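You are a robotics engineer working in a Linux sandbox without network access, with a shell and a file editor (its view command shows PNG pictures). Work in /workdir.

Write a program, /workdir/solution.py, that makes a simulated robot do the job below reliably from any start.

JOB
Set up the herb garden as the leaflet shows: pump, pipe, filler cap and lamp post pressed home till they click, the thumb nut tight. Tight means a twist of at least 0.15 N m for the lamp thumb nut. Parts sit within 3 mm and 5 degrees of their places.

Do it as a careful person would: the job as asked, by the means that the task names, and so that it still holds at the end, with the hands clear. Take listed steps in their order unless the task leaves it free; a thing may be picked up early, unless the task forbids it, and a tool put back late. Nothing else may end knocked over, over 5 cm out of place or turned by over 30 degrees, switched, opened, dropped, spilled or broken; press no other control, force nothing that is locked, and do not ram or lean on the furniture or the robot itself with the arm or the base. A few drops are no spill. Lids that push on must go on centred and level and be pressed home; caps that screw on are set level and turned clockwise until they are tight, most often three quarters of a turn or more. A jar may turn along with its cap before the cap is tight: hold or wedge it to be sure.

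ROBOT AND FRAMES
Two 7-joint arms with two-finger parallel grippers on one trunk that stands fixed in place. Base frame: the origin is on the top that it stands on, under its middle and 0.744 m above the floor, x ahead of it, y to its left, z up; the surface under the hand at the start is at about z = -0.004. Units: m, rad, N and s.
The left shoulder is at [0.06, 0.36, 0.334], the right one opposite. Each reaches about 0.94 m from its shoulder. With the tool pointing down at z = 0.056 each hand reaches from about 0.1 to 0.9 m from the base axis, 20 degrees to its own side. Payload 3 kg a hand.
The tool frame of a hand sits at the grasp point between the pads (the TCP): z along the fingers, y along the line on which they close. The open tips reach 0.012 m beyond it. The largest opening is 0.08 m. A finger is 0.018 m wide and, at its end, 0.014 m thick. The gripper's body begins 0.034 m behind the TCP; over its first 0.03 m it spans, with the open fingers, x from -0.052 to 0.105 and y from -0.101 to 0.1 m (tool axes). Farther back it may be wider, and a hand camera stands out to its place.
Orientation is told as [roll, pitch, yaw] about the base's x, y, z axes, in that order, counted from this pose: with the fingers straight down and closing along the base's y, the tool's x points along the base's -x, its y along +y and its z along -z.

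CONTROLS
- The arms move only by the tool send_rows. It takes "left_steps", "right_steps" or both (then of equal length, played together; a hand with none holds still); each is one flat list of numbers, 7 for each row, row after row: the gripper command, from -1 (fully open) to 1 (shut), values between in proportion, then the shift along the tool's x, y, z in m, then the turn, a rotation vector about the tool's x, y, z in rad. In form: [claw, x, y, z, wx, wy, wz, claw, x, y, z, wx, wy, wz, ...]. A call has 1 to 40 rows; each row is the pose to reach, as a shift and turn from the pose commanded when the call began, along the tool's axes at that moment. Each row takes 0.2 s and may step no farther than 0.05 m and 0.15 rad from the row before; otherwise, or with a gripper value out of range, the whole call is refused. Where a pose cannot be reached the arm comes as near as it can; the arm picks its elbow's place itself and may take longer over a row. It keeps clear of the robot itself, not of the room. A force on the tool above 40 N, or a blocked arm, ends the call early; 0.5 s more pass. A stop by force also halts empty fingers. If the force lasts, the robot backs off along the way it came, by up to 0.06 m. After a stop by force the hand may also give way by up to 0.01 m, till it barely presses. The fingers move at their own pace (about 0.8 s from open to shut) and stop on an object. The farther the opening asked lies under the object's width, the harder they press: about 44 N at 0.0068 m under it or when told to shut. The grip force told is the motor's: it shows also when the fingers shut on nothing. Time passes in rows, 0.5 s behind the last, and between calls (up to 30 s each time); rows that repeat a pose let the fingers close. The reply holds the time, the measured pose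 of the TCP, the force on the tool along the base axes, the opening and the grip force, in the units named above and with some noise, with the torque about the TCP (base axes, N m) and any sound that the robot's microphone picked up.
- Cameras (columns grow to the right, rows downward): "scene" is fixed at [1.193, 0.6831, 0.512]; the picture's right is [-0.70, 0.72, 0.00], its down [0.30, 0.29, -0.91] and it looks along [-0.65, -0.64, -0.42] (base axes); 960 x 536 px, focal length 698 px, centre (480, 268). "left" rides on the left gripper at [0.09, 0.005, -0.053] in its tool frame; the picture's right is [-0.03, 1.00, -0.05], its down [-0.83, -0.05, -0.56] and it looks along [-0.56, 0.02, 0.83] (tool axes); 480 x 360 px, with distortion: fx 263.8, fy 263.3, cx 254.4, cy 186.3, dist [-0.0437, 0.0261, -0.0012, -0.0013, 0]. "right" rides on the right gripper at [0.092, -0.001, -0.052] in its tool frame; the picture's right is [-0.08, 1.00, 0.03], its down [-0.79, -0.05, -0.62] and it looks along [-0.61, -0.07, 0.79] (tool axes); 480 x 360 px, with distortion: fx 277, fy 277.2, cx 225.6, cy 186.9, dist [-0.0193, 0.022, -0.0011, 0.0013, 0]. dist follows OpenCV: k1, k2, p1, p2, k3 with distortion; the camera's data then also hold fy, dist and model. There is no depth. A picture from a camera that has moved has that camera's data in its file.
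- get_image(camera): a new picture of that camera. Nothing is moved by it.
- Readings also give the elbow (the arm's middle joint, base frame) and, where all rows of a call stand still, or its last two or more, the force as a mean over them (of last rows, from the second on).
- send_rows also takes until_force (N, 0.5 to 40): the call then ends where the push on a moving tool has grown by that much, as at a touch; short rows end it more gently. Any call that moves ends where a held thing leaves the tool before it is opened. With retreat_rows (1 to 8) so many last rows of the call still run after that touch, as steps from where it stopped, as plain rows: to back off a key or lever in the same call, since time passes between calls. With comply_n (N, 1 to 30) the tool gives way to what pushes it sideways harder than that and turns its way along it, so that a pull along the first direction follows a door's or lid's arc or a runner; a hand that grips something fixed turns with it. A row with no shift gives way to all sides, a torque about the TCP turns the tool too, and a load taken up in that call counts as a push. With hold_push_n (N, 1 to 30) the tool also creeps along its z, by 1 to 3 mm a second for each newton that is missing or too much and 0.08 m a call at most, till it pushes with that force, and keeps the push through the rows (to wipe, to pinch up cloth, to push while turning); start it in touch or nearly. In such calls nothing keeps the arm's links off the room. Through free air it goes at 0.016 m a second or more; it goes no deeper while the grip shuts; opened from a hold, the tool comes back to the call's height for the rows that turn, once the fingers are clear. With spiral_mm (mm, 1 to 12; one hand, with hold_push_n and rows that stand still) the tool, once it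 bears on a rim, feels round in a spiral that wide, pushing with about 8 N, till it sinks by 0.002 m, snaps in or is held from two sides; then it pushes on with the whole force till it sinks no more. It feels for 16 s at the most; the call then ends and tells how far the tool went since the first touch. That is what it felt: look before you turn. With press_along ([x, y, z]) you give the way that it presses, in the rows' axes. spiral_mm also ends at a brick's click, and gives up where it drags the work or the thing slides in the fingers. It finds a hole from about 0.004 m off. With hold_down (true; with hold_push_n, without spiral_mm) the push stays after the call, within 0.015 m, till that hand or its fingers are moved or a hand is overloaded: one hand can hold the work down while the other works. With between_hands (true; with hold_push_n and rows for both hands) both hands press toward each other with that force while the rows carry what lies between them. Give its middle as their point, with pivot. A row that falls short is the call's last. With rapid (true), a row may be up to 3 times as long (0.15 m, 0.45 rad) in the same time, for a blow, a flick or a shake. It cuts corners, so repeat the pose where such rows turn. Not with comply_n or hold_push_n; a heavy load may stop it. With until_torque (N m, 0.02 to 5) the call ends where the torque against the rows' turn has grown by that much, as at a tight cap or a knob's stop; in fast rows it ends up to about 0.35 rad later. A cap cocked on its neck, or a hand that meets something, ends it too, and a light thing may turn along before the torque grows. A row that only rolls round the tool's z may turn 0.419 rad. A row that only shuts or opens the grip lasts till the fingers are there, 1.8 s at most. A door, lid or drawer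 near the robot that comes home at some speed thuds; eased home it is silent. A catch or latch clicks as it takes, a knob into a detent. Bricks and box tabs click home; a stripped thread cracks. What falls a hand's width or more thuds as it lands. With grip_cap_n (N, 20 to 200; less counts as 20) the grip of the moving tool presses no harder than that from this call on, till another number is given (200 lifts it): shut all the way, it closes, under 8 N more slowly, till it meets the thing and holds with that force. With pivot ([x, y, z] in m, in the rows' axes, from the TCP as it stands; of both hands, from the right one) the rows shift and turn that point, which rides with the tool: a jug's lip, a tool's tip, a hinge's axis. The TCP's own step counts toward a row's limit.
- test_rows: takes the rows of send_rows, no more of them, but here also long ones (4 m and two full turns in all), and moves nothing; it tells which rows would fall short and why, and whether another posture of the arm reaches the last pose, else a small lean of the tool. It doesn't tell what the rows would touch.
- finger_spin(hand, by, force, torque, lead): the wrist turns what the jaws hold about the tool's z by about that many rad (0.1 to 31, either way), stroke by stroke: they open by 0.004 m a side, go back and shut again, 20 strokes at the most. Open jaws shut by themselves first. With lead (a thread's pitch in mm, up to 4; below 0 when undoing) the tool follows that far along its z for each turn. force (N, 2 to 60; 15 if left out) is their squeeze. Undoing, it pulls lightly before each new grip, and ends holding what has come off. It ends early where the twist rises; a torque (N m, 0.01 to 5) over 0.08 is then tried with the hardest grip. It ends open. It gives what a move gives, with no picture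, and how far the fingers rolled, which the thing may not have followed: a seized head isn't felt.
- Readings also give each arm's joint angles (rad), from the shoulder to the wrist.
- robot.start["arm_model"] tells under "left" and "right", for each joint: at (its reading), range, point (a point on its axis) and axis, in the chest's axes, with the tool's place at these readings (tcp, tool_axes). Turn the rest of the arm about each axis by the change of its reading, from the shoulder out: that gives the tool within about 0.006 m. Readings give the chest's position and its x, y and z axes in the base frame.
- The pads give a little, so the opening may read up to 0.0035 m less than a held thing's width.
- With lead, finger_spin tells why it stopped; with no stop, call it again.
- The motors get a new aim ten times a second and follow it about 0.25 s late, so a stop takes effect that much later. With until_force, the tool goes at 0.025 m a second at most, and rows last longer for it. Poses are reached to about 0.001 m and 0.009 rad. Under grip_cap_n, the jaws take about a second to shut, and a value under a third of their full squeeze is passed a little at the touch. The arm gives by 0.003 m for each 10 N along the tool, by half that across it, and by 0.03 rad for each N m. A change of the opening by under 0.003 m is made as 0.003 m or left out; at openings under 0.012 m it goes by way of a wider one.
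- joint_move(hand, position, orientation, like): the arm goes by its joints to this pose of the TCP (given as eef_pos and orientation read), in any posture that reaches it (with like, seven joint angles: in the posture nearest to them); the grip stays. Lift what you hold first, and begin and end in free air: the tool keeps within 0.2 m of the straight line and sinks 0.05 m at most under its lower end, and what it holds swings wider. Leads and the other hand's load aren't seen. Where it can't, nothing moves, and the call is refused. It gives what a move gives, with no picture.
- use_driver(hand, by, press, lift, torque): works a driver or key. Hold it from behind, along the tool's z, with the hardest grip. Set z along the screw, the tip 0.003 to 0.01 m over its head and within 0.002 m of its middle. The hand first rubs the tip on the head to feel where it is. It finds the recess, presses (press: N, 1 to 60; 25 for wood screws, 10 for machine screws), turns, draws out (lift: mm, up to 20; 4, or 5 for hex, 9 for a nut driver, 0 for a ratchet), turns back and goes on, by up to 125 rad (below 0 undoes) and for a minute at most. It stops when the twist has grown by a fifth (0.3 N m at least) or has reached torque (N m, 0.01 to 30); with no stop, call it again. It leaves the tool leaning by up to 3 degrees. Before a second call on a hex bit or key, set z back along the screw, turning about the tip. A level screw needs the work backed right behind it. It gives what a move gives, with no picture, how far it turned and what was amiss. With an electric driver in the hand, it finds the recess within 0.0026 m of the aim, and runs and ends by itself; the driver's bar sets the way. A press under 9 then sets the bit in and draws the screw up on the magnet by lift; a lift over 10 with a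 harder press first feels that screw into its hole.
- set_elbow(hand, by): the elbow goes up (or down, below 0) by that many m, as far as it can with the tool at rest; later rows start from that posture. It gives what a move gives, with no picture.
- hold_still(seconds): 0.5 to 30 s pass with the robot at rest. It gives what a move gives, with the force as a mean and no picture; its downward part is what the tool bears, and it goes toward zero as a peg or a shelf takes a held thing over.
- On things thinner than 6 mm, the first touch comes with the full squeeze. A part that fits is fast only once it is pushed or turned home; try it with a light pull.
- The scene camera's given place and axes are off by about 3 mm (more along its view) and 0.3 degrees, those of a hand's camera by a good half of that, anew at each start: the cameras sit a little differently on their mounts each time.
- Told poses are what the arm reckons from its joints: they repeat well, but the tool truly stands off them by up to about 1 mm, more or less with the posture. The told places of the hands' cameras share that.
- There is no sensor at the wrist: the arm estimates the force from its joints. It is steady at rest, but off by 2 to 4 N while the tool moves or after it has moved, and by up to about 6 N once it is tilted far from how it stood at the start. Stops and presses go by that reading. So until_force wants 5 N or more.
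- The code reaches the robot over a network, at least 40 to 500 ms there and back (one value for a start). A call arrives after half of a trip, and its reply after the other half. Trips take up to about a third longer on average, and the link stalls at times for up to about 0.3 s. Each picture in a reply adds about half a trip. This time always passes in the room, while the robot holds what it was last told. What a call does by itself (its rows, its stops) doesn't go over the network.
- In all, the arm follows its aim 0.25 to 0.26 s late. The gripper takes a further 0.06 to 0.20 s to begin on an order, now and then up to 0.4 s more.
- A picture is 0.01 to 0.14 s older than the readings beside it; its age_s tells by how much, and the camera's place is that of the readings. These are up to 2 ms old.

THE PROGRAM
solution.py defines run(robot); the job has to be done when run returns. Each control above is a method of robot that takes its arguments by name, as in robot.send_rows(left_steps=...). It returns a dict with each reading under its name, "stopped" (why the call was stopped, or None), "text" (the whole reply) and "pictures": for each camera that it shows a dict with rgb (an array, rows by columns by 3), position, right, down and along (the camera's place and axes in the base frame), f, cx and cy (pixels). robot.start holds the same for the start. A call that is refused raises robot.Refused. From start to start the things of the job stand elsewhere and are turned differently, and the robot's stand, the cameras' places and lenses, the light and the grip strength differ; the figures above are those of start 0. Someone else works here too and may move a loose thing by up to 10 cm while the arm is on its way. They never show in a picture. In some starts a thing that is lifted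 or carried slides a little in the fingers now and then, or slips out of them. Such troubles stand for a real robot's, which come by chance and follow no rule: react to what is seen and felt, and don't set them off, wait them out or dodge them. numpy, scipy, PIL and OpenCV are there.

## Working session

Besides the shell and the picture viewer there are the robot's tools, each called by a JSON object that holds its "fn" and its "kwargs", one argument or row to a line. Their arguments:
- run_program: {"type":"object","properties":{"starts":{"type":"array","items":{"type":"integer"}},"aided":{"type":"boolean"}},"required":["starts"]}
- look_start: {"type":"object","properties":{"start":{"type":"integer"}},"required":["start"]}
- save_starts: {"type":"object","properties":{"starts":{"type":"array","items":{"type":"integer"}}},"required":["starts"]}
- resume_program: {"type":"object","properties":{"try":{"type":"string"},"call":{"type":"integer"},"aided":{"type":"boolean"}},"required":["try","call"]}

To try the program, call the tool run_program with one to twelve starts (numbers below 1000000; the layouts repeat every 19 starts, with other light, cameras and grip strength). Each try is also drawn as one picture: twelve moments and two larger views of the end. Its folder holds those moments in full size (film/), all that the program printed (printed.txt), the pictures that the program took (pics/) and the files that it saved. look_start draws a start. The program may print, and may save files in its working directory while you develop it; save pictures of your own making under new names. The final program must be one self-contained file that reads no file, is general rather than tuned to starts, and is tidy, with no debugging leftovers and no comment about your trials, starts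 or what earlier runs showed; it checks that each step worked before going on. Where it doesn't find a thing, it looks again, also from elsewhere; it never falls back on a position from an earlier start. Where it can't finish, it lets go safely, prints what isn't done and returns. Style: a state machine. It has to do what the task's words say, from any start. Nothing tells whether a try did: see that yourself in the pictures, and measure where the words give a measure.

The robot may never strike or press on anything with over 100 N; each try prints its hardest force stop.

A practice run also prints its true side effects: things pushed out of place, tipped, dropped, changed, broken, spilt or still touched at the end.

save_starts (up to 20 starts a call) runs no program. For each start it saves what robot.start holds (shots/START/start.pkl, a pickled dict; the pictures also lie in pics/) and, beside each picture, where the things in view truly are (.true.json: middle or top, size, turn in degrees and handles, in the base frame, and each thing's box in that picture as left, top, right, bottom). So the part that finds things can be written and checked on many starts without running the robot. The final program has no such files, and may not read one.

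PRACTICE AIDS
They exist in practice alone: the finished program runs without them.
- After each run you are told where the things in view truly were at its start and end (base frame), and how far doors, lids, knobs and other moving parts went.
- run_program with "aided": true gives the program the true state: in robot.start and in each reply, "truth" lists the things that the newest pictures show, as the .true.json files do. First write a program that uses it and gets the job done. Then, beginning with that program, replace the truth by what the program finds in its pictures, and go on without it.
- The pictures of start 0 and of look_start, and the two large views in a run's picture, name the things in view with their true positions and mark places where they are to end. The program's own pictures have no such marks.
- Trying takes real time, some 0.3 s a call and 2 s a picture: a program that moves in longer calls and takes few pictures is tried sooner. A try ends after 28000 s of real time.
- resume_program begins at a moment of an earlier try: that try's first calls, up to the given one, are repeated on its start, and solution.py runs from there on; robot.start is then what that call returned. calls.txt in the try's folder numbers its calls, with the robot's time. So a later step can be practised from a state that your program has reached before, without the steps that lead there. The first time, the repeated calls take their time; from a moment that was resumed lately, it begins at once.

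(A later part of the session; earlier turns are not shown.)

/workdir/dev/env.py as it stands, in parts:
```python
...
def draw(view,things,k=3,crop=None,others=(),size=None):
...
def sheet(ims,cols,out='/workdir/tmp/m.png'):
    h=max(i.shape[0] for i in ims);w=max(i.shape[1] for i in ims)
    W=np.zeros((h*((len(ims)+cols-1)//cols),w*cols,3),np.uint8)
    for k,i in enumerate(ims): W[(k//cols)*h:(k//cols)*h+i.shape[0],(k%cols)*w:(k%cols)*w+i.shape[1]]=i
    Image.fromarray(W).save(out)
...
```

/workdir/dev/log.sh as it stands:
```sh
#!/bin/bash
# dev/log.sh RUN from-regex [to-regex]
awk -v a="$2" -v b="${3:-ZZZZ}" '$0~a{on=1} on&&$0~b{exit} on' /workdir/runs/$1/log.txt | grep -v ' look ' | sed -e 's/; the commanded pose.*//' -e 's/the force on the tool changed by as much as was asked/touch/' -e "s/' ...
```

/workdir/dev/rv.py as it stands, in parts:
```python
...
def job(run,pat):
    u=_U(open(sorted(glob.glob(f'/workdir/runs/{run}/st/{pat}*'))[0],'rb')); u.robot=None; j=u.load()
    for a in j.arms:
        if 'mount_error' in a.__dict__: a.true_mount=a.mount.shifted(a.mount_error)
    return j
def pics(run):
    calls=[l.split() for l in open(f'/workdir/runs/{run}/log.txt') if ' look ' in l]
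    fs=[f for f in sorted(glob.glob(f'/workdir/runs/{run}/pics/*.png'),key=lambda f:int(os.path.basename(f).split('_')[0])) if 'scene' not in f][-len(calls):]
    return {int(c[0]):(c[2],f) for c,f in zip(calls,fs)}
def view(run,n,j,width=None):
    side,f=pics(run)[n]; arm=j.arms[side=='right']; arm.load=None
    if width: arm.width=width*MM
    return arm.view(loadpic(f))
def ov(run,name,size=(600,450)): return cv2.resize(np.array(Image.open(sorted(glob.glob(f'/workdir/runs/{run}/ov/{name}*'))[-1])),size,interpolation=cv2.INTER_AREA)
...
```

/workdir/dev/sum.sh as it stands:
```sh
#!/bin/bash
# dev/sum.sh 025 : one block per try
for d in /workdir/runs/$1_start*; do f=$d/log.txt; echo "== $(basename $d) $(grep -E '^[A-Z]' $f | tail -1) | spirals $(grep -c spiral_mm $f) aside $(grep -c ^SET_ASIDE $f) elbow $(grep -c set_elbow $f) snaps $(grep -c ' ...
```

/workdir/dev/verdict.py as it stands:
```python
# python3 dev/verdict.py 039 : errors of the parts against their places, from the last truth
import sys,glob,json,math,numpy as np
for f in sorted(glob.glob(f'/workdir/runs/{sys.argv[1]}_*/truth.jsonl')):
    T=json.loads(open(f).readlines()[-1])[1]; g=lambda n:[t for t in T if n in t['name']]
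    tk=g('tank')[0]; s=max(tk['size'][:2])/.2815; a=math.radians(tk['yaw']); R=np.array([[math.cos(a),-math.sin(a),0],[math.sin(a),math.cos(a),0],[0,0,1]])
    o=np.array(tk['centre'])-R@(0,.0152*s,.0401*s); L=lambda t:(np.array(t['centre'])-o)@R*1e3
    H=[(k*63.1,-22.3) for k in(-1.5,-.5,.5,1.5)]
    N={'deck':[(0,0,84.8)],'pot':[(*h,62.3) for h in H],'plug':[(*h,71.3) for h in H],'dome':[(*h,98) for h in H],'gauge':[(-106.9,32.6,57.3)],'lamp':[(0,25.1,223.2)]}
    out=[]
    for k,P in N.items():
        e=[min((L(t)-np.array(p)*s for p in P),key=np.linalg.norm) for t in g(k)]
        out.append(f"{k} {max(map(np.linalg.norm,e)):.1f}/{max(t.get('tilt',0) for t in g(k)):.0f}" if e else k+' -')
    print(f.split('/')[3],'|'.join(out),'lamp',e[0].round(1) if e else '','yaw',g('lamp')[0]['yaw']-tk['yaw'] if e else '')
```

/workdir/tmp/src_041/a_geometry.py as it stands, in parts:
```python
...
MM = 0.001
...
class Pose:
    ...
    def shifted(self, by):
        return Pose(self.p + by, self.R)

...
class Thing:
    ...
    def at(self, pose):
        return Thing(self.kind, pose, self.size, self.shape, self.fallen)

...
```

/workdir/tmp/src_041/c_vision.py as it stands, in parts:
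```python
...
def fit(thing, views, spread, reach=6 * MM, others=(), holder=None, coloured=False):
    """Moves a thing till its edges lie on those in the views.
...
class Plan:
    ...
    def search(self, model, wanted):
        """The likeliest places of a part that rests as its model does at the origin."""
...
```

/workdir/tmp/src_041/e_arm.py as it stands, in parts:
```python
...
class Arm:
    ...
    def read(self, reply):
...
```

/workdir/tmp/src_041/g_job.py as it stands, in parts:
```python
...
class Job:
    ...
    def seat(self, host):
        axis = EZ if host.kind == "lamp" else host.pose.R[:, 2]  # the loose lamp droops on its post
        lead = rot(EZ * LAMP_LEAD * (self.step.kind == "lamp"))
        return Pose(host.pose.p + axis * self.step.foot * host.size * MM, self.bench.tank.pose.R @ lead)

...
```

{"fn": "run_program", "kwargs": {
  "starts": [109,105,100,82,84,85,87,91],
  "aided": true
}}

```text
start 109: the program ran to its end; ended at 1026 s after 565 calls; force stops 0; side effects: none; picture: runs/041_start109/film.png
truly, at the start (base frame, m): herb garden tank middle [0.504, -0.056, 0.039], turned 83.0 degrees; planting deck middle [0.6, -0.436, 0.016], turned 0.0 degrees; net pot middle [0.688, -0.1, 0.027], turned -49.0 degrees; seed plug middle [0.69, -0.255, 0.032]; sprouting dome middle [0.719, -0.31, 0.021], turned -81.0 degrees; net pot middle [0.555, -0.332, 0.027], turned -48.0 degrees; seed plug middle [0.622, -0.269, 0.032]; sprouting dome middle [0.667, -0.008, 0.021], turned -140.0 degrees; net pot middle [0.707, 0.313, 0.027], turned -131.0 degrees; seed plug middle [0.733, 0.242, 0.032]; sprouting dome middle [0.687, -0.168, 0.021], turned -5.0 degrees; net pot middle [0.472, -0.306, 0.027], turned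 -151.0 degrees; seed plug middle [0.455, -0.216, 0.038]; sprouting dome middle [0.677, 0.053, 0.021], turned -73.0 degrees; water gauge middle [0.525, -0.252, 0.04], turned -41.0 degrees; grow lamp middle [0.539, 0.305, 0.012], turned -180.0 degrees
truly, at the end (base frame, m): herb garden tank middle [0.503, -0.056, 0.039], turned 83.0 degrees; planting deck middle [0.52, -0.058, 0.085], turned 83.0 degrees; net pot middle [0.547, -0.027, 0.062], turned -101.0 degrees; seed plug middle [0.539, -0.093, 0.071]; sprouting dome middle [0.533, -0.159, 0.099], turned -58.0 degrees; net pot middle [0.532, -0.158, 0.062], turned -55.0 degrees; seed plug middle [0.532, -0.159, 0.071]; sprouting dome middle [0.547, -0.028, 0.099], turned 123.0 degrees; net pot middle [0.555, 0.037, 0.062], turned -138.0 degrees; seed plug middle [0.555, 0.037, 0.071]; sprouting dome middle [0.54, -0.093, 0.099], turned 49.0 degrees; net pot middle [0.539, -0.093, 0.062], turned 156.0 degrees; seed plug middle [0.547, -0.027, 0.071]; sprouting dome middle [0.555, 0.036, 0.099], turned -5.0 degrees; water gauge middle [0.473, -0.164, 0.057], turned -48.0 degrees; grow lamp middle [0.493, -0.056, 0.229], turned 82.0 degrees

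start 105: the program ran to its end; ended at 1247 s after 747 calls; force stops 0; side effects: none; picture: runs/041_start105/film.png
truly, at the start (base frame, m): herb garden tank middle [0.435, -0.045, 0.04], turned 109.0 degrees; planting deck middle [0.61, -0.398, 0.016], turned 11.0 degrees; net pot middle [0.582, 0.291, 0.028], turned 9.0 degrees; seed plug middle [0.701, -0.197, 0.033]; sprouting dome middle [0.684, -0.264, 0.021], turned -56.0 degrees; net pot middle [0.467, -0.324, 0.028], turned 123.0 degrees; seed plug middle [0.596, -0.23, 0.033]; sprouting dome middle [0.553, -0.304, 0.021], turned 18.0 degrees; net pot middle [0.636, 0.044, 0.028], turned -156.0 degrees; seed plug middle [0.517, -0.228, 0.033]; sprouting dome middle [0.691, -0.111, 0.021], turned -9.0 degrees; net pot middle [0.654, 0.113, 0.028], turned -53.0 degrees; seed plug middle [0.474, -0.257, 0.033]; sprouting dome middle [0.691, -0.02, 0.021], turned -6.0 degrees; water gauge middle [0.651, 0.271, 0.041], turned -171.0 degrees; grow lamp middle [0.436, 0.316, 0.013], turned -164.0 degrees
truly, at the end (base frame, m): herb garden tank middle [0.433, -0.045, 0.04], turned 108.0 degrees; planting deck middle [0.448, -0.04, 0.086], turned 108.0 degrees; net pot middle [0.44, 0.061, 0.063], turned -62.0 degrees; seed plug middle [0.44, 0.061, 0.072]; sprouting dome middle [0.481, -0.064, 0.1], turned 10.0 degrees; net pot middle [0.501, -0.127, 0.063], turned 143.0 degrees; seed plug middle [0.48, -0.064, 0.072]; sprouting dome middle [0.501, -0.127, 0.1], turned 52.0 degrees; net pot middle [0.48, -0.064, 0.063], turned 117.0 degrees; seed plug middle [0.46, -0.002, 0.072]; sprouting dome middle [0.46, -0.002, 0.1], turned 23.0 degrees; net pot middle [0.46, -0.002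, 0.063], turned -109.0 degrees; seed plug middle [0.501, -0.126, 0.072]; sprouting dome middle [0.441, 0.061, 0.1], turned -17.0 degrees; water gauge middle [0.45, -0.157, 0.058], turned 142.0 degrees; grow lamp middle [0.423, -0.048, 0.231], turned 108.0 degrees
grasp: the fingers did not close on the pump
insert: the nut did not go into its seat

start 100: the program ran to its end; ended at 1186 s after 554 calls; force stops 0; side effects: none; picture: runs/041_start100/film.png
truly, at the start (base frame, m): herb garden tank middle [0.414, -0.008, 0.033], turned 125.0 degrees; planting deck middle [0.55, -0.377, 0.011], turned 8.0 degrees; net pot middle [0.415, -0.293, 0.022], turned -42.0 degrees; seed plug middle [0.567, -0.207, 0.027]; sprouting dome middle [0.645, -0.269, 0.016], turned -6.0 degrees; net pot middle [0.612, -0.034, 0.022], turned -2.0 degrees; seed plug middle [0.603, 0.251, 0.027]; sprouting dome middle [0.557, -0.272, 0.016], turned -80.0 degrees; net pot middle [0.484, -0.28, 0.022], turned 122.0 degrees; seed plug middle [0.476, -0.195, 0.027]; sprouting dome middle [0.609, 0.038, 0.016], turned 3.0 degrees; net pot middle [0.61, 0.123, 0.022], turned 70.0 degrees; seed plug middle [0.244, -0.273, 0.023]; sprouting dome middle [0.619, -0.094, 0.016], turned 96.0 degrees; water gauge middle [0.612, -0.177, 0.034], turned 160.0 degrees; grow lamp middle [0.379, 0.346, 0.008], turned -166.0 degrees
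truly, at the end (base frame, m): herb garden tank middle [0.414, -0.009, 0.033], turned 125.0 degrees; planting deck middle [0.426, -0.001, 0.077], turned 125.0 degrees; net pot middle [0.499, -0.065, 0.055], turned -23.0 degrees; seed plug middle [0.463, -0.014, 0.064]; sprouting dome middle [0.463, -0.014, 0.091], turned 69.0 degrees; net pot middle [0.428, 0.038, 0.055], turned -43.0 degrees; seed plug middle [0.393, 0.089, 0.064]; sprouting dome middle [0.499, -0.066, 0.091], turned -61.0 degrees; net pot middle [0.463, -0.014, 0.055], turned 112.0 degrees; seed plug middle [0.428, 0.038, 0.064]; sprouting dome middle [0.392, 0.089, 0.091], turned 22.0 degrees; net pot middle [0.393, 0.089, 0.055], turned 28.0 degrees; seed plug middle [0.5, -0.065, 0.064]; sprouting dome middle [0.427, 0.038, 0.091], turned 70.0 degrees; water gauge middle [0.46, -0.106, 0.05], turned -180.0 degrees; grow lamp middle [0.406, -0.015, 0.214], turned 123.0 degrees

start 82: the program ran to its end; ended at 954 s after 530 calls; force stops 0; side effects: none; picture: runs/041_start82/film.png
truly, at the start (base frame, m): herb garden tank middle [0.386, -0.034, 0.028], turned 85.0 degrees; planting deck middle [0.417, -0.412, 0.008], turned -14.0 degrees; net pot middle [0.599, 0.038, 0.018], turned 150.0 degrees; seed plug middle [0.591, 0.195, 0.022]; sprouting dome middle [0.554, -0.185, 0.012], turned 83.0 degrees; net pot middle [0.389, -0.305, 0.018], turned -79.0 degrees; seed plug middle [0.449, -0.267, 0.023]; sprouting dome middle [0.577, -0.1, 0.012], turned -162.0 degrees; net pot middle [0.311, -0.284, 0.018], turned 135.0 degrees; seed plug middle [0.388, -0.238, 0.023]; sprouting dome middle [0.589, -0.022, 0.012], turned 61.0 degrees; net pot middle [0.484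, -0.305, 0.018], turned -59.0 degrees; seed plug middle [0.228, -0.254, 0.018]; sprouting dome middle [0.54, -0.344, 0.012], turned 164.0 degrees; water gauge middle [0.586, -0.271, 0.029], turned -22.0 degrees; grow lamp middle [0.509, 0.289, 0.004], turned 177.0 degrees
truly, at the end (base frame, m): herb garden tank middle [0.386, -0.034, 0.028], turned 85.0 degrees; planting deck middle [0.4, -0.036, 0.069], turned 85.0 degrees; net pot middle [0.428, 0.05, 0.049], turned -110.0 degrees; seed plug middle [0.429, 0.05, 0.057]; sprouting dome middle [0.42, -0.067, 0.082], turned 33.0 degrees; net pot middle [0.419, -0.067, 0.049], turned 6.0 degrees; seed plug middle [0.415, -0.125, 0.057]; sprouting dome middle [0.424, -0.008, 0.082], turned -166.0 degrees; net pot middle [0.424, -0.007, 0.049], turned -35.0 degrees; seed plug middle [0.424, -0.007, 0.057]; sprouting dome middle [0.428, 0.05, 0.082], turned 56.0 degrees; net pot middle [0.415, -0.125, 0.049], turned -18.0 degrees; seed plug middle [0.419, -0.067, 0.057]; sprouting dome middle [0.415, -0.125, 0.082], turned -155.0 degrees; water gauge middle [0.362, -0.132, 0.044], turned 65.0 degrees; grow lamp middle [0.376, -0.034, 0.199], turned 85.0 degrees

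start 84: the program ran to its end; ended at 1151 s after 616 calls; force stops 0; side effects: none; picture: runs/041_start84/film.png
truly, at the start (base frame, m): herb garden tank middle [0.469, -0.134, 0.031], turned 89.0 degrees; planting deck middle [0.464, -0.508, 0.01], turned -13.0 degrees; net pot middle [0.525, -0.405, 0.021], turned 111.0 degrees; seed plug middle [0.612, -0.344, 0.025]; sprouting dome middle [0.649, -0.121, 0.015], turned 166.0 degrees; net pot middle [0.413, -0.387, 0.021], turned 56.0 degrees; seed plug middle [0.476, -0.357, 0.025]; sprouting dome middle [0.645, -0.255, 0.015], turned -59.0 degrees; net pot middle [0.584, -0.417, 0.021], turned 177.0 degrees; seed plug middle [0.44, -0.308, 0.025]; sprouting dome middle [0.638, -0.189, 0.015], turned -121.0 degrees; net pot middle [0.345, -0.385, 0.021], turned -1.0 degrees; seed plug middle [0.319, -0.223, 0.021]; sprouting dome middle [0.64, -0.054, 0.015], turned -76.0 degrees; water gauge middle [0.748, 0.106, 0.028], turned -55.0 degrees; grow lamp middle [0.535, 0.229, 0.007], turned 168.0 degrees
truly, at the end (base frame, m): herb garden tank middle [0.468, -0.134, 0.031], turned 89.0 degrees; planting deck middle [0.482, -0.135, 0.075], turned 89.0 degrees; net pot middle [0.503, -0.166, 0.053], turned 95.0 degrees; seed plug middle [0.503, -0.166, 0.062]; sprouting dome middle [0.505, -0.104, 0.088], turned 104.0 degrees; net pot middle [0.505, -0.104, 0.053], turned 39.0 degrees; seed plug middle [0.502, -0.228, 0.063]; sprouting dome middle [0.502, -0.228, 0.088], turned -135.0 degrees; net pot middle [0.502, -0.228, 0.053], turned 177.0 degrees; seed plug middle [0.505, -0.104, 0.062]; sprouting dome middle [0.503, -0.166, 0.088], turned -167.0 degrees; net pot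 middle [0.506, -0.044, 0.053], turned 87.0 degrees; seed plug middle [0.505, -0.044, 0.062]; sprouting dome middle [0.505, -0.044, 0.088], turned -153.0 degrees; water gauge middle [0.448, -0.238, 0.048], turned -57.0 degrees; grow lamp middle [0.459, -0.134, 0.21], turned 88.0 degrees
carry: the gauge hole is not where it was
carry: the gauge hole is not where it was

start 85: the program ran to its end; ended at 920 s after 512 calls; force stops 0; side effects: none; picture: runs/041_start85/film.png
truly, at the start (base frame, m): herb garden tank middle [0.465, -0.022, 0.038], turned 93.0 degrees; planting deck middle [0.587, -0.422, 0.017], turned -5.0 degrees; net pot middle [0.57, -0.287, 0.027], turned 88.0 degrees; seed plug middle [0.693, -0.243, 0.032]; sprouting dome middle [0.699, -0.333, 0.021], turned 103.0 degrees; net pot middle [0.679, -0.049, 0.027], turned -78.0 degrees; seed plug middle [0.732, -0.258, 0.032]; sprouting dome middle [0.629, -0.312, 0.021], turned -10.0 degrees; net pot middle [0.654, 0.02, 0.027], turned -49.0 degrees; seed plug middle [0.624, -0.259, 0.032]; sprouting dome middle [0.472, -0.3, 0.021], turned -27.0 degrees; net pot middle [0.628, 0.111, 0.027], turned -54.0 degrees; seed plug middle [0.406, -0.192, 0.028]; sprouting dome middle [0.675, -0.117, 0.021], turned -168.0 degrees; water gauge middle [0.538, 0.229, 0.039], turned 174.0 degrees; grow lamp middle [0.499, 0.324, 0.013], turned -167.0 degrees
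truly, at the end (base frame, m): herb garden tank middle [0.465, -0.022, 0.038], turned 93.0 degrees; planting deck middle [0.479, -0.021, 0.081], turned 93.0 degrees; net pot middle [0.506, -0.112, 0.06], turned 76.0 degrees; seed plug middle [0.5, 0.012, 0.068]; sprouting dome middle [0.506, -0.112, 0.094], turned 136.0 degrees; net pot middle [0.503, -0.05, 0.06], turned -134.0 degrees; seed plug middle [0.503, -0.05, 0.068]; sprouting dome middle [0.502, -0.05, 0.094], turned 67.0 degrees; net pot middle [0.5, 0.012, 0.06], turned -121.0 degrees; seed plug middle [0.506, -0.112, 0.069]; sprouting dome middle [0.5, 0.012, 0.094], turned -9.0 degrees; net pot middle [0.497, 0.073, 0.06], turned -111.0 degrees; seed plug middle [0.497, 0.073, 0.069]; sprouting dome middle [0.497, 0.072, 0.094], turned -135.0 degrees; water gauge middle [0.452, -0.126, 0.055], turned -153.0 degrees; grow lamp middle [0.455, -0.023, 0.217], turned 91.0 degrees

start 87: the program ran to its end; ended at 1129 s after 560 calls; force stops 0; side effects: none; picture: runs/041_start87/film.png
truly, at the start (base frame, m): herb garden tank middle [0.482, -0.021, 0.038], turned -86.0 degrees; planting deck middle [0.675, -0.367, 0.017], turned 13.0 degrees; net pot middle [0.73, -0.078, 0.027], turned 109.0 degrees; seed plug middle [0.706, -0.182, 0.032]; sprouting dome middle [0.539, -0.299, 0.021], turned 160.0 degrees; net pot middle [0.591, -0.246, 0.027], turned -69.0 degrees; seed plug middle [0.615, 0.271, 0.032]; sprouting dome middle [0.668, -0.246, 0.021], turned -36.0 degrees; net pot middle [0.678, 0.061, 0.027], turned -113.0 degrees; seed plug middle [0.604, -0.193, 0.032]; sprouting dome middle [0.712, -0.011, 0.021], turned 36.0 degrees; net pot middle [0.761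, -0.25, 0.027], turned -91.0 degrees; seed plug middle [0.43, -0.216, 0.028]; sprouting dome middle [0.666, 0.127, 0.021], turned -79.0 degrees; water gauge middle [0.737, -0.157, 0.039], turned 43.0 degrees; grow lamp middle [0.47, 0.357, 0.013], turned -167.0 degrees
truly, at the end (base frame, m): herb garden tank middle [0.482, -0.021, 0.038], turned -86.0 degrees; planting deck middle [0.468, -0.022, 0.081], turned -86.0 degrees; net pot middle [0.445, 0.006, 0.06], turned -170.0 degrees; seed plug middle [0.445, 0.006, 0.068]; sprouting dome middle [0.453, -0.115, 0.094], turned -166.0 degrees; net pot middle [0.45, -0.055, 0.06], turned -95.0 degrees; seed plug middle [0.44, 0.067, 0.068]; sprouting dome middle [0.45, -0.055, 0.094], turned -17.0 degrees; net pot middle [0.44, 0.067, 0.06], turned -168.0 degrees; seed plug middle [0.45, -0.055, 0.069]; sprouting dome middle [0.445, 0.007, 0.094], turned 70.0 degrees; net pot middle [0.453, -0.115, 0.06], turned -12.0 degrees; seed plug middle [0.453, -0.115, 0.068]; sprouting dome middle [0.44, 0.067, 0.094], turned -105.0 degrees; water gauge middle [0.493, 0.083, 0.055], turned -27.0 degrees; grow lamp middle [0.492, -0.02, 0.216], turned -87.0 degrees
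approach: the gauge is gone

start 91: the program ran to its end; ended at 1016 s after 524 calls; force stops 0; side effects: none; picture: runs/041_start91/film.png
truly, at the start (base frame, m): herb garden tank middle [0.488, 0.015, 0.039], turned 99.0 degrees; planting deck middle [0.658, -0.329, 0.016], turned 11.0 degrees; net pot middle [0.686, -0.223, 0.027], turned 8.0 degrees; seed plug middle [0.725, -0.148, 0.032]; sprouting dome middle [0.744, -0.201, 0.02], turned -75.0 degrees; net pot middle [0.668, 0.041, 0.027], turned 6.0 degrees; seed plug middle [0.625, 0.284, 0.032]; sprouting dome middle [0.672, -0.032, 0.02], turned -99.0 degrees; net pot middle [0.652, 0.11, 0.027], turned -70.0 degrees; seed plug middle [0.607, -0.164, 0.032]; sprouting dome middle [0.612, -0.221, 0.02], turned 136.0 degrees; net pot middle [0.611, 0.177, 0.027], turned -17.0 degrees; water gauge middle [0.644, -0.149, 0.04], turned 156.0 degrees; grow lamp middle [0.433, 0.39, 0.012], turned -46.0 degrees; water pump middle [0.541, 0.38, 0.028], turned 13.0 degrees; riser pipe middle [0.532, 0.32, 0.025], turned 83.0 degrees
truly, at the end (base frame, m): herb garden tank middle [0.487, 0.015, 0.039], turned 99.0 degrees; planting deck middle [0.503, 0.018, 0.085], turned 100.0 degrees; net pot middle [0.543, -0.075, 0.062], turned -12.0 degrees; seed plug middle [0.521, 0.054, 0.072]; sprouting dome middle [0.52, 0.054, 0.1], turned -21.0 degrees; net pot middle [0.533, -0.011, 0.062], turned 58.0 degrees; seed plug middle [0.509, 0.121, 0.072]; sprouting dome middle [0.51, 0.121, 0.1], turned -14.0 degrees; net pot middle [0.521, 0.054, 0.062], turned -136.0 degrees; seed plug middle [0.533, -0.011, 0.072]; sprouting dome middle [0.532, -0.011, 0.1], turned -170.0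 degrees; net pot middle [0.509, 0.121, 0.062], turned 22.0 degrees; seed plug middle [0.543, -0.075, 0.072]; sprouting dome middle [0.544, -0.075, 0.1], turned 146.0 degrees; water gauge middle [0.488, -0.098, 0.057], turned 106.0 degrees; grow lamp middle [0.477, 0.013, 0.231], turned 99.0 degrees
```

```bash
cd /workdir; python3 dev/verdict.py 041; dev/sum.sh 041; dev/log.sh 041_start105 '^GRASP pump' '^RECOVER' | cut -c1-200;  dev/log.sh 041_start105 '^GRASP nut' '^RECOVER' | cut -c1-200 | head -60
```

```text
041_start100 deck 0.7/0|pot 2.3/0|plug 2.3/0|dome 2.1/0|gauge 0.8/0|lamp 0.4/0 lamp [-0.3  0.2  0.2] yaw -2.0
041_start105 deck 0.5/0|pot 0.6/0|plug 0.9/0|dome 1.4/0|gauge 0.6/0|lamp 0.5/0 lamp [0.2 0.1 0.4] yaw 0.0
041_start109 deck 1.4/0|pot 2.4/0|plug 2.5/0|dome 3.5/0|gauge 1.4/0|lamp 1.3/0 lamp [-1.2 -0.3  0.1] yaw -1.0
041_start82 deck 1.1/0|pot 1.8/0|plug 1.8/0|dome 1.8/0|gauge 0.9/0|lamp 1.1/0 lamp [-0.9  0.7 -0.1] yaw 0.0
041_start84 deck 1.2/0|pot 1.6/0|plug 2.2/0|dome 2.0/0|gauge 1.3/0|lamp 1.0/0 lamp [-0.2 -0.6  0.8] yaw -1.0
041_start85 deck 1.0/0|pot 1.5/0|plug 1.5/0|dome 1.5/0|gauge 1.7/0|lamp 1.0/0 lamp [-0.5  0.4  0.8] yaw -2.0
041_start87 deck 0.7/0|pot 2.3/0|plug 2.4/0|dome 2.3/0|gauge 1.5/0|lamp 1.2/0 lamp [-0.3  0.5  1.1] yaw -1.0
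041_start91 deck 1.0/0|pot 2.5/0|plug 2.5/0|dome 3.2/0|gauge 1.6/0|lamp 0.5/0 lamp [-0.4 -0.2  0.1] yaw 0.0
== 041_start100 FINISH - call 553 t1181 wall2610 | spirals 0 aside 2 elbow 0 snaps 5
== 041_start105 FINISH - call 746 t1243 wall3173 | spirals 0 aside 4 elbow 0 snaps 4
    GRASP pump 39 !! TROUBLE the fingers did not close on the pump
    INSERT nut 609 !! TROUBLE the nut did not go into its seat
    SURVEY nut 705     size 1.043 table -3.1 missing {'nut': 1} (2.3,-1.9,-4.0)(0.08,0.01,0.00) (-0.4,1.0,0.4)(0.06,0.24,0.14)
== 041_start109 FINISH - call 564 t1022 wall2448 | spirals 0 aside 2 elbow 0 snaps 4
== 041_start82 FINISH - call 529 t950 wall2224 | spirals 0 aside 1 elbow 0 snaps 4
== 041_start84 FINISH - call 615 t1146 wall2522 | spirals 0 aside 2 elbow 2 snaps 4
    CARRY gauge 445 !! TROUBLE the gauge hole is not where it was
    SURVEY gauge 451     size 0.974 table -6.5 missing {'gauge': 1} (2.8,0.4,-1.4)(0.09,0.04,0.01) (0.6,0.1,-0.2)(-0.18,-0.00,-0.00)
    CARRY gauge 473 !! TROUBLE the gauge hole is not where it was
    SURVEY gauge 479     size 0.974 table -6.5 missing {'gauge': 1} (2.8,0.4,-1.4)(0.09,0.04,0.01) (0.6,0.1,-0.2)(-0.18,-0.00,-0.00)
== 041_start85 FINISH - call 511 t916 wall2187 | spirals 0 aside 0 elbow 0 snaps 4
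== 041_start87 FINISH - call 558 t1121 wall2503 | spirals 0 aside 0 elbow 5 snaps 4
    APPROACH gauge 407 !! TROUBLE the gauge is gone
== 041_start91 FINISH - call 523 t1012 wall2415 | spirals 0 aside 1 elbow 0 snaps 4
GRASP pump call 39 t90 wall242
    choice right cost40.4 set_aside w52.2 open66 gc20.2 tool(620.5,-299.8,32.9) polar(0.11,0.56,0.03,0.12,-0.19,-0.23)
  40 t92 R n3  p(614.5,-304.6,67.0) F(1,1,2) w66.1 g0.1
  41 t94 R n9 {uf: 6} p(620.5,-299.7,32.9) F(-0,0,2) w66.1 g0
  42 t96 R n2 {grip_cap_n: 200} p(620.4,-300.0,33.9) F(0,-1,1) w42.6 g23 >> stopped in row 2: the held thing left the tool
!! TROUBLE the fingers did not close on the pump
GRASP nut call 601 t923 wall1889
    choice left cost0.1 carry w28.8 open43 gc0.0 tool(395.6,224.0,18.3) polar(-0.38,0.36,0.02,-0.00,-0.00,0.12)
  602 t925 L n3  p(396.1,224.5,53.2) F(2,-1,1) w43.2 g0
  603 t927 L n9 {uf: 6} p(395.6,224.6,18.2) F(0,-1,1) w43.2 g0.1
  604 t928 L n2 {grip_cap_n: 200} p(395.6,224.6,18.2) F(-0,-1,1) w28.4 g23
  605 t930 L n4  p(395.2,224.5,68.3) F(-1,0,-0) w28.4 g23
CARRY nut call 605 t930 wall1898
  606 t934 L n16  p(371.0,-65.4,370.9) F(0,-1,0) w28.4 g23
    fit load nut s0.25 d(0,0,0.1) a(0,0,0) -> p(370.9,-65.8,354.2) tilt0.2
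    fit host lamp s0.83 d(-0.2,1.3,0) a(-0.1,1.9,0.5) -> p(370.4,-65.2,220.1) tilt3.0
    fit host lamp s0.83 d(-0.2,1.3,0) a(-0.1,1.9,0.5) -> p(370.4,-65.2,220.1) tilt3.0
  608 t935 L n5  p(371.2,-64.3,286.3) F(-0,-1,1) w28.4 g23
    fit load nut s0.27 d(0,0,0) a(0,0,0) -> p(371.0,-65.0,269.7) tilt0.2
    fit host lamp s0.78 d(0.1,-0.1,0) a(-0.1,0.1,0) -> p(370.5,-65.3,220.1) tilt3.2
    fit host lamp s0.78 d(0.1,-0.1,0) a(-0.1,0.1,0) -> p(370.5,-65.3,220.1) tilt3.2
INSERT nut call 609 t935 wall1911
    seated(370.6,-64.9,257.9) polar(-0.94,0.53,0.26,0.00,0.00,-0.04) seat(370.5,-65.3,241.1)
  610 t937 L n3  p(371.3,-64.4,276.2) F(-1,-2,1) w28.4 g23
  611 t939 L n8 {uf: 6} p(371.4,-64.8,266.9) F(-0,-2,2) w28.4 g23 >> stopped in row 8: touch
  612 t940 L n2 {uf: 8} p(371.0,-65.0,266.9) F(3,-2,5) w28.4 g23
  613 t941 L n1 {uf: 8} p(371.0,-65.0,266.9) F(3,-2,5) w28.4 g23
  614 t942 L n9 {uf: 8} p(371.2,-65.0,266.9) F(0,-1,2) w28.4 g23 >> stopped in row 5: touch
  615 t943 L n2 {uf: 11} p(371.0,-65.0,266.8) F(3,-2,5) w28.4 g23
  616 t944 L n1 {uf: 11} p(371.0,-65.0,266.8) F(3,-2,5) w28.4 g23
  617 t946 L n9 {uf: 11} p(370.9,-64.9,266.9) F(4,-2,2) w28.4 g22 >> stopped in row 5: touch
  618 t947 L n3  p(370.6,-64.5,269.2) F(4,-2,-0) w28.4 g24
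  619 t948 L n3  p(370.6,-64.8,270.2) F(1,-2,0) w28.4 g23
  620 t949 L n4 {uf: 6} p(371.0,-64.9,266.7) F(0,-0,5) w28.4 g23
  621 t950 L n1 {uf: 6} p(371.0,-64.9,266.7) F(0,-0,5) w28.4 g24
  622 t951 L n9 {uf: 6} p(371.2,-65.1,266.7) F(0,-1,2) w28.4 g23 >> stopped in row 4: touch
  623 t952 L n2 {uf: 8} p(371.9,-65.4,266.9) F(-1,-0,6) w28.4 g23
  624 t953 L n1 {uf: 8} p(371.9,-65.4,266.9) F(-1,-0,6) w28.4 g23
  625 t954 L n9 {uf: 8} p(371.8,-65.5,266.9) F(0,-1,2) w28.4 g23 >> stopped in row 5: touch
  626 t956 L n3  p(371.6,-65.2,269.5) F(1,-1,0) w28.4 g23
  627 t957 L n3  p(371.1,-64.0,270.3) F(1,-4,0) w28.4 g23
  628 t958 L n4 {uf: 6} p(371.6,-64.4,266.6) F(-1,-3,6) w28.4 g24
  629 t959 L n1 {uf: 6} p(371.6,-64.5,266.6) F(-1,-3,6) w28.4 g23
  630 t960 L n9 {uf: 6} p(371.4,-64.5,266.6) F(1,-2,3) w28.4 g24 >> stopped in row 4: touch
  631 t961 L n2 {uf: 8} p(371.2,-64.3,266.6) F(0,-5,6) w28.4 g22
  632 t962 L n1 {uf: 8} p(371.2,-64.3,266.6) F(0,-5,6) w28.4 g23
  633 t963 L n9 {uf: 8} p(371.1,-64.3,267.0) F(1,-4,3) w28.4 g23 >> stopped in row 4: touch
  634 t965 L n3  p(371.2,-63.9,268.8) F(0,-6,0) w28.4 g23
  635 t966 L n3  p(370.9,-63.9,269.7) F(3,-6,-2) w28.4 g24
  636 t968 L n4 {uf: 6} p(370.9,-63.8,267.0) F(2,-4,2) w28.4 g23 >> stopped in row 4: touch
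  637 t968 L n2 {uf: 8} p(370.7,-63.9,267.0) F(4,-5,5) w28.4 g23
  638 t969 L n1 {uf: 8} p(370.7,-63.9,267.0) F(4,-5,5) w28.4 g23
  639 t971 L n9 {uf: 8} p(370.7,-64.1,267.2) F(4,-3,1) w28.4 g23 >> stopped in row 5: touch
  640 t972 L n3  p(370.5,-63.8,269.0) F(5,-7,-1) w28.4 g23
  641 t973 L n3  p(369.6,-64.1,269.4) F(7,-5,-2) w28.4 g22
  642 t975 L n4 {uf: 6} p(369.9,-64.2,267.1) F(4,-3,1) w28.4 g23 >> stopped in row 4: touch
  643 t976 L n2 {uf: 8} p(369.5,-64.6,266.7) F(5,-1,5) w28.4 g23
  644 t976 L n1 {uf: 8} p(369.5,-64.6,266.7) F(5,-1,5) w28.4 g22
  645 t978 L n9 {uf: 8} p(369.8,-64.4,266.7) F(4,-1,2) w28.4 g23 >> stopped in row 5: touch
  646 t979 L n3  p(369.3,-64.7,268.9) F(6,-2,-0) w28.4 g23
  647 t980 L n3  p(369.7,-64.8,269.4) F(4,0,-1) w28.4 g23
  648 t982 L n4 {uf: 6} p(369.7,-65.1,266.7) F(4,2,4) w28.4 g23
  649 t982 L n1 {uf: 6} p(369.7,-65.2,266.7) F(4,2,4) w28.4 g23
  650 t984 L n9 {uf: 6} p(369.9,-65.2,266.7) F(2,1,3) w28.4 g24 >> stopped in row 4: touch
  651 t985 L n2 {uf: 8} p(369.4,-65.5,266.6) F(3,3,7) w28.4 g23
  652 t985 L n1 {uf: 8} p(369.5,-65.5,266.6) F(3,3,7) w28.4 g23
```

```bash
cd /workdir && dev/log.sh 041_start105 '^CHOOSE nut' '^GRASP nut' | cut -c1-200;  dev/log.sh 041_start105 '^RECOVER nut'  | grep -v '^  [0-9]* t[0-9]* [LR] n[0-9][0-9]  p' | cut -c1-200 | tail -42; cat > tmp/t.py <<'E'
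exec(open('/workdir/dev/rv.py').read())
r='041_start105'
fs=[os.path.basename(f) for f in sorted(glob.glob(f'runs/{r}/ov/*nut*'))]; print(fs)
sheet([ov(r,f,(480,360)) for f in fs[:6]],3)
E
dev/py tmp/t.py
```

```text
CHOOSE nut call 593 t914 wall1879
APPROACH nut call 593 t914 wall1879
  594 t918 R n13  p(440.0,-579.6,311.6) F(2,0,0) w31.3 g0.1
  597 t921 L n12  p(392.8,223.1,167.1) F(-0,1,1) w60.0 g0.1
    fit settle nut s0.64 d(3.1,1.2,0) a(0,0,0) -> p(396.2,224.0,0.9)
  600 t923 L n7  p(396.2,224.5,67.0) F(1,-1,1) w43.2 g0
    fit settle nut s0.61 d(-0.5,0,0.7) a(0,0,0) -> p(395.6,224.0,1.6)
  712 t1061 L n6  p(479.8,120.1,310.2) F(-0,-0,1) w28.4 g22
  714 t1062 L n5  p(420.2,250.4,310.2) F(-1,-0,1) w28.4 g23
  716 t1065 L n9  p(440.1,579.8,309.8) F(-1,-1,-1) w28.4 g23
  717 t1067 R n8  p(450.0,-419.9,310.3) F(2,-2,1) w80.0 g0.1
  719 t1070 R n5  p(679.3,-420.0,309.9) F(0,-2,-0) w80.0 g0.2
  721 t1071 R n6  p(679.5,-139.6,310.2) F(2,-2,0) w80.0 g0.1
  723 t1073 R n5  p(478.8,-121.2,309.6) F(1,-0,2) w80.0 g0
  725 t1075 R n4  p(420.7,-249.9,309.8) F(0,-1,1) w80.0 g0
  727 t1077 R n7  p(439.8,-579.8,309.3) F(1,0,0) w80.0 g0
    size 1.043 table -3.1 missing {nut: 1} (2.3,-1.9,-4.0)(0.08,0.01,0.00) (-0.4,1.0,0.4)(0.06,0.24,0.14)
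CARRY nut call 727 t1077 wall2622
    fit load nut s0.01 d(0,0,0) a(0,0,0) -> p(370.4,-65.5,353.4) tilt0.3
    fit load nut s0.44 d(0,0,5.3) a(0,0,0) -> p(370.4,-65.5,348.1) tilt0.3
    fit load nut s0.45 d(-0.3,0,5.5) a(0,0,0) -> p(370.3,-65.8,347.9) tilt0.3
    fit host lamp s0.83 d(-1.7,0.8,0) a(0,0,-0.5) -> p(368.7,-64.5,220.1) tilt3.2
    fit host lamp s0.83 d(-1.7,0.8,0) a(0,0,-0.6) -> p(368.7,-64.5,220.1) tilt3.2
  730 t1084 L n4  p(368.8,-63.8,290.5) F(-1,-1,1) w28.4 g23
    fit load nut s0.53 d(0,0,0) a(0,0,0) -> p(368.6,-64.5,268.5) tilt0.3
    fit host lamp s0.79 d(0.1,-0.2,0) a(0,0,0) -> p(368.8,-64.7,220.1) tilt3.2
    fit host lamp s0.79 d(0.1,-0.2,0) a(0,0,0) -> p(368.8,-64.7,220.1) tilt3.2
INSERT nut call 731 t1084 wall2635
    seated(368.8,-64.2,263.2) polar(-0.94,0.52,0.26,0.00,0.00,-0.03) seat(368.8,-64.7,241.1)
  732 t1085 L n3  p(369.0,-64.3,280.6) F(-1,-1,2) w28.4 g23
  733 t1088 L n8 {uf: 6} p(369.5,-64.3,270.6) F(-0,-1,3) w28.4 g23
  734 t1089 L n8 {uf: 6} p(369.6,-64.4,270.6) F(-0,-1,2) w28.4 g23 >> stopped in row 3: touch
TIGHTEN nut call 734 t1089 wall2653
  735 t1152 Lfinger_spin n0 {by: 25.0, torque: 0.25, lead: 1.25} p(369.7,-65.5,266.3) F(-1,-1,0) w44.4 g0 >> fingers rolled: 18.151 strokes: 7
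  736 t1152 Ljoint_move n0  p(369.7,-65.5,266.3) F(-1,-1,0) w44.4 g0.1
  737 t1213 Lfinger_spin n0 {by: 20.607927903458375, torque: 0.25, lead: 1.25} p(369.1,-64.7,263.2) F(-0,-1,1) w44.4 g0 >> fingers rolled: 15.708 strokes: 6
  738 t1214 Ljoint_move n0  p(369.2,-64.7,263.2) F(-0,-1,1) w44.4 g0.1
  739 t1237 Lfinger_spin n0 {by: 5.025628341653043, torque: 0.25, lead: 1.25} p(369.5,-65.3,263.1) F(-1,-1,1) w44.4 g0.1 >> fingers rolled: 1.117 strokes: 3 stopped: the twist at the wrist rose to the
  740 t1238 Ljoint_move n0  p(369.5,-65.3,263.1) F(-2,-1,1) w44.4 g0.1
CHECK nut call 740 t1238 wall3167
  741 t1239 L n2  p(369.5,-65.3,263.1) F(-1,-1,1) w51.3 g0
  742 t1240 L n4  p(369.2,-64.8,313.5) F(-2,-1,1) w51.3 g0.1
    fit check nut s0.65 d(-0.3,0.3,0.1) a(0,0,0) -> p(369.2,-65.5,241.2)
CHOOSE - call 743 t1240 wall3170
INSPECT - call 743 t1240 wall3170
    fit host tank s0.79 d(0,0.4,0) a(0,0,0) -> p(448.1,-38.1,-1.7)
    fit host tank s0.90 d(-1.5,-0.2,0) a(0,0,-1.0) -> p(446.6,-39.1,-1.7)
    fit best lamp s0.81 d(-0.4,0,-0.2) -> p(368.3,-64.7,219.9)
FINISH - call 746 t1243 wall3173
['0598_nut.jpg', '0601_nut.jpg', '0607_nut.jpg', '0609_nut.jpg', '0729_nut.jpg', '0729_nutb.jpg', '0731_nut.jpg', '0743_nut.jpg']
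```

View /workdir/tmp/m.png

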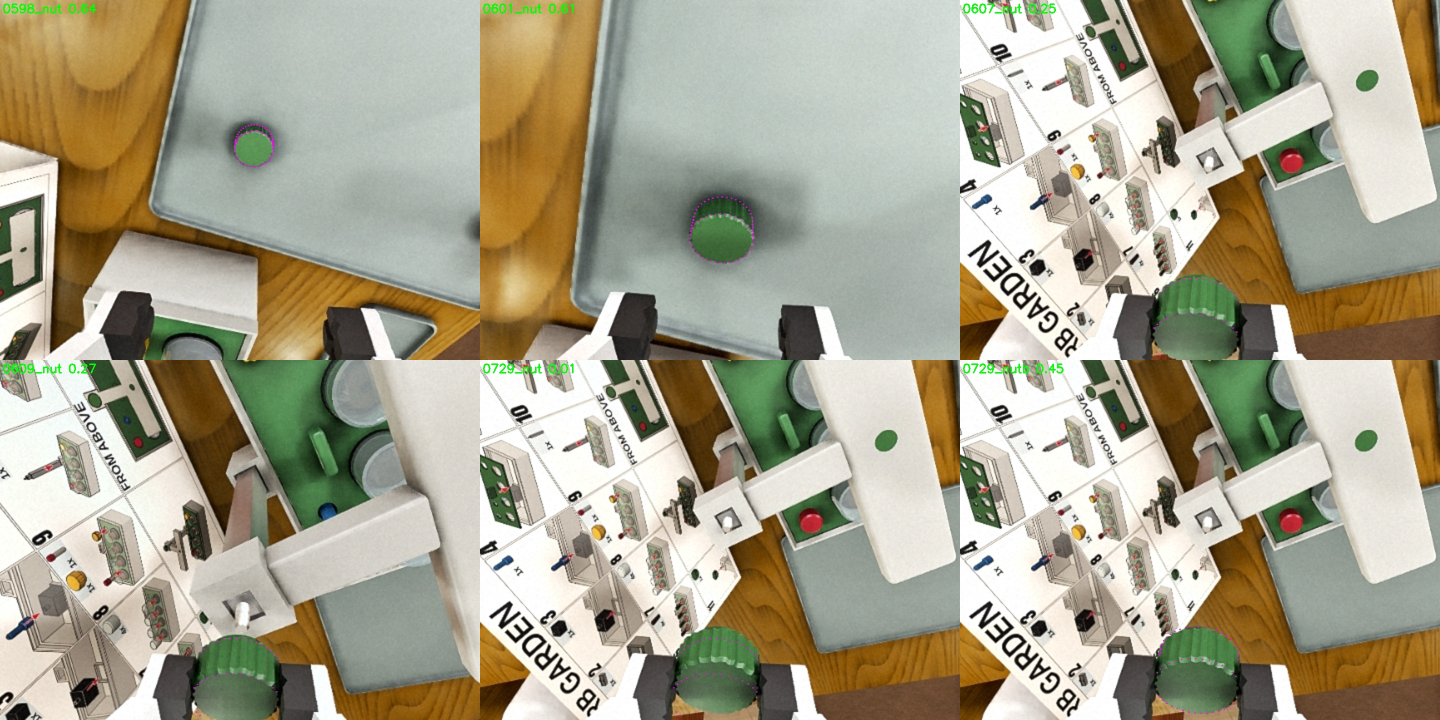

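```bash
cd /workdir && cat > tmp/t.py <<'E'
exec(open('/workdir/dev/rv.py').read())
import re
ims=[]
for d in sorted(glob.glob('runs/041_*')+glob.glob('runs/039_*')):
    r=d[5:]; P=pics(r)
    for st in sorted(glob.glob(d+'/st/*carry_nut*')):
        n=int(os.path.basename(st)[:4]); j=job(r,os.path.basename(st)); L=j.arm.load; w=j.arm.width
        ends=sorted(glob.glob(d+'/st/*check_nut*'))
        e=job(r,os.path.basename(ends[0])); true=(e.arm.pose.p[2]-e.seat(e.host).p[2]-L.pose.p[2])*1e3
        for k in sorted(k for k in P if k>n)[:1]:
            v=view(r,k,j,w*1e3); l=L.at(v.tool@L.pose)
            sc=[fit(l.at(l.pose.shifted(v.tool.R[:,2]*z*MM)),[v],[.0003,.0002,0,0,0,0,0],1*MM,holder=v.tool).score for z in range(-3,8)]
            print(r,k,'felt %.1f'%true,*['%02d'%(100*s) for s in sc])
            if r in('041_start105','041_start82','041_start84'): ims.append(draw(v,[l],4,size=(480,420)))
sheet(ims,4)
E
dev/py tmp/t.py
```

```text
039_start76 482 felt -2.0 04 24 43 33 07 02 05 05 03 03 03
039_start77 532 felt -0.8 06 19 31 30 10 04 01 02 01 04 02
039_start78 497 felt -0.9 00 01 13 30 44 16 02 04 06 06 09
039_start79 544 felt -2.8 21 25 47 10 02 00 01 05 05 08 10
039_start80 502 felt -1.3 02 05 32 39 32 07 04 03 05 07 11
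039_start81 542 felt -1.9 04 35 30 21 03 02 03 05 05 05 07
039_start83 495 felt -1.5 02 29 52 49 05 00 01 02 03 04 03
039_start88 526 felt -2.1 09 26 43 15 02 03 03 04 04 05 04
039_start89 694 felt 0.0 09 01 04 35 43 34 07 02 03 02 02
039_start92 560 felt -0.4 03 25 41 47 07 00 00 01 01 03 02
041_start100 533 felt 0.2 03 29 39 41 04 03 09 03 10 07 03
041_start105 607 felt 5.3 00 05 08 24 31 35 09 09 07 10 06
041_start105 729 felt 5.2 03 03 01 01 01 07 15 34 41 38 15
041_start109 541 felt -1.0 07 21 45 35 06 01 01 01 02 02 02
041_start82 513 felt 0.5 00 04 28 45 47 08 01 03 00 01 00
041_start84 599 felt -0.0 04 07 34 38 35 05 03 03 02 02 03
041_start85 494 felt -1.0 03 29 22 43 04 05 02 02 02 03 01
041_start87 537 felt -0.5 06 27 51 48 06 00 01 02 00 01 04
041_start91 504 felt -0.6 10 35 42 29 07 08 03 02 04 07 09
```

View /workdir/tmp/m.png

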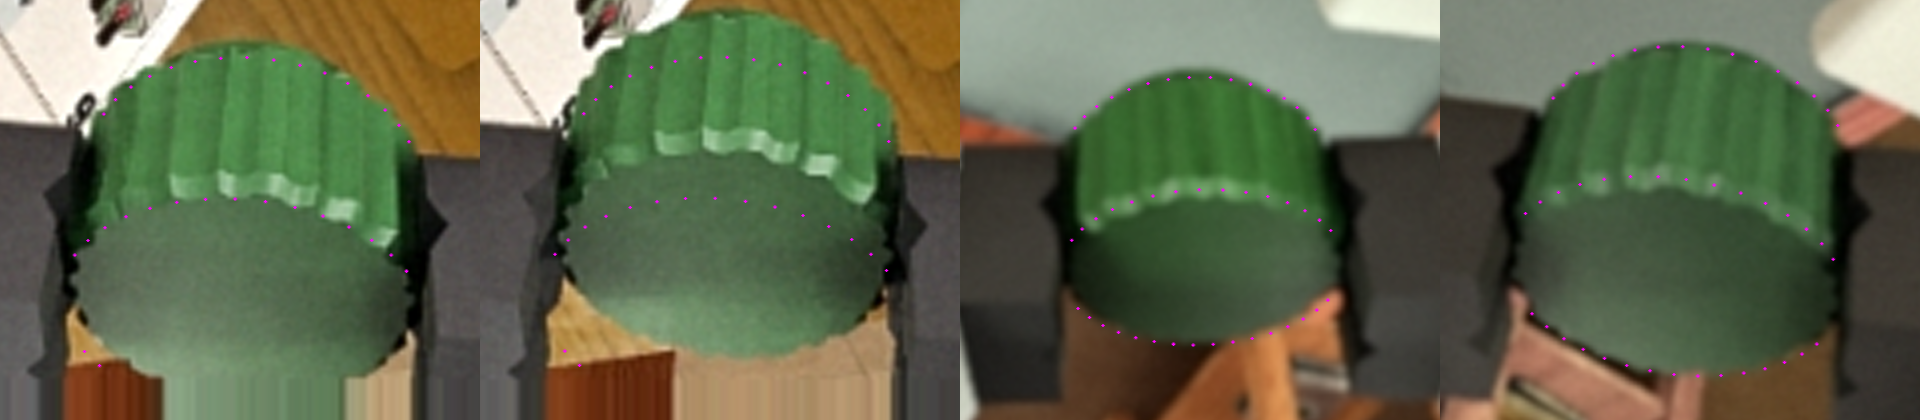

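```bash
cd /workdir && cat > tmp/t.py <<'E'
import glob,re
for d in sorted(glob.glob('runs/041_*')+glob.glob('runs/039_*')+glob.glob('runs/03[12]_*')):
    s=open(d+'/log.txt').read(); size=re.search(r'size ([\d.]+)',s)
    for m in re.finditer(r'INSERT nut.*?\n(.*?)\n(TIGHTEN|RECOVER)',s,re.S):
        L=m.group(1).split('\n'); z0=float(re.search(r'seated\([^,]*,[^,]*,([^)]*)',L[0]).group(1))
        zs=[(float(x.group(2))-z0,x.group(1),x.group(3)) for x in (re.search(r"until_force': (\d+)\} p\([^,]*,[^,]*,([^)]*)\) F(\S*)",l) for l in L[1:]) if x]
        e=re.search(r'CHECK nut.*\n.*p\([^,]*,[^,]*,([^)]*)',s[m.end():]); t=re.findall(r'fingers rolled: ([\d.]+)',s[m.end():])
        print(d[5:],size.group(1),' '.join(f'{z:.1f}/{f}' for z,f,F in zs[:9]),'| end',e and round(float(e.group(1))-z0,1),'turn',round(sum(map(float,t))))
E
python3 tmp/t.py
```

```text
031_start21 0.945 5.8/6 4.5/6 | end -2.6 turn 32
031_start22 0.979 11.0/6 10.9/8 9.8/11 6.0/11 6.0/11 | end -0.7 turn 36
031_start24 0.988 5.9/6 5.9/6 | end -0.4 turn 38
031_start52 1.039 6.4/6 | end -0.7 turn 38
031_start61 0.926 6.1/6 4.3/6 | end -1.4 turn 32
031_start67 1.042 7.5/6 5.8/6 | end -0.3 turn 35
032_start44 0.935 6.1/6 4.9/6 | end -2.6 turn 36
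032_start45 0.927 10.7/6 9.8/8 6.8/8 | end 0.5 turn 43
032_start46 0.975 5.7/6 5.7/6 | end -0.4 turn 37
032_start47 0.976 5.9/6 | end -2.5 turn 38
032_start49 0.970 6.6/6 | end -0.9 turn 38
032_start73 0.958 9.5/6 | end None turn 35
032_start75 0.994 10.1/6 10.2/8 10.0/11 9.7/11 5.9/11 | end -1.3 turn 42
039_start76 1.049 11.1/6 5.9/8 5.9/8 | end -1.4 turn 34
039_start77 1.045 7.5/6 | end 1.3 turn 35
039_start78 0.943 8.8/6 9.0/8 8.8/8 4.2/8 | end -1.6 turn 32
039_start79 0.979 6.2/6 6.2/6 | end -1.4 turn 36
039_start80 0.928 6.5/6 3.8/6 | end -1.6 turn 32
039_start81 0.990 13.4/6 13.6/8 13.4/11 13.1/6 13.3/8 12.8/6 8.4/8 | end 0.5 turn 38
039_start83 0.927 5.9/6 5.9/6 | end -0.8 turn 43
039_start88 1.017 11.1/6 10.9/8 7.1/11 7.1/11 | end -0.9 turn 44
039_start89 0.973 5.3/6 5.3/6 | end -2.0 turn 36
039_start92 0.958 6.4/6 4.3/6 | end -0.1 turn 32
041_start100 0.988 9.1/6 8.8/8 8.7/11 8.6/11 8.6/11 | end 0.7 turn 39
041_start105 1.043 9.0/6 9.0/8 9.0/8 9.0/8 8.9/11 8.9/11 9.0/11 8.8/6 8.8/6 | end 5.2 turn 35
041_start105 1.043 7.4/6 7.4/6 | end -0.1 turn 35
041_start109 1.040 9.3/6 8.3/8 8.2/8 6.1/8 | end -0.5 turn 38
041_start82 0.935 7.8/6 | end 0.2 turn 39
041_start84 0.974 5.3/6 | end -0.2 turn 37
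041_start85 0.975 6.6/6 6.6/6 | end -1.0 turn 38
041_start87 0.968 9.9/6 9.8/8 9.3/11 5.8/11 5.8/11 | end 0.0 turn 38
041_start91 1.050 8.3/6 | end 0.0 turn 45
```

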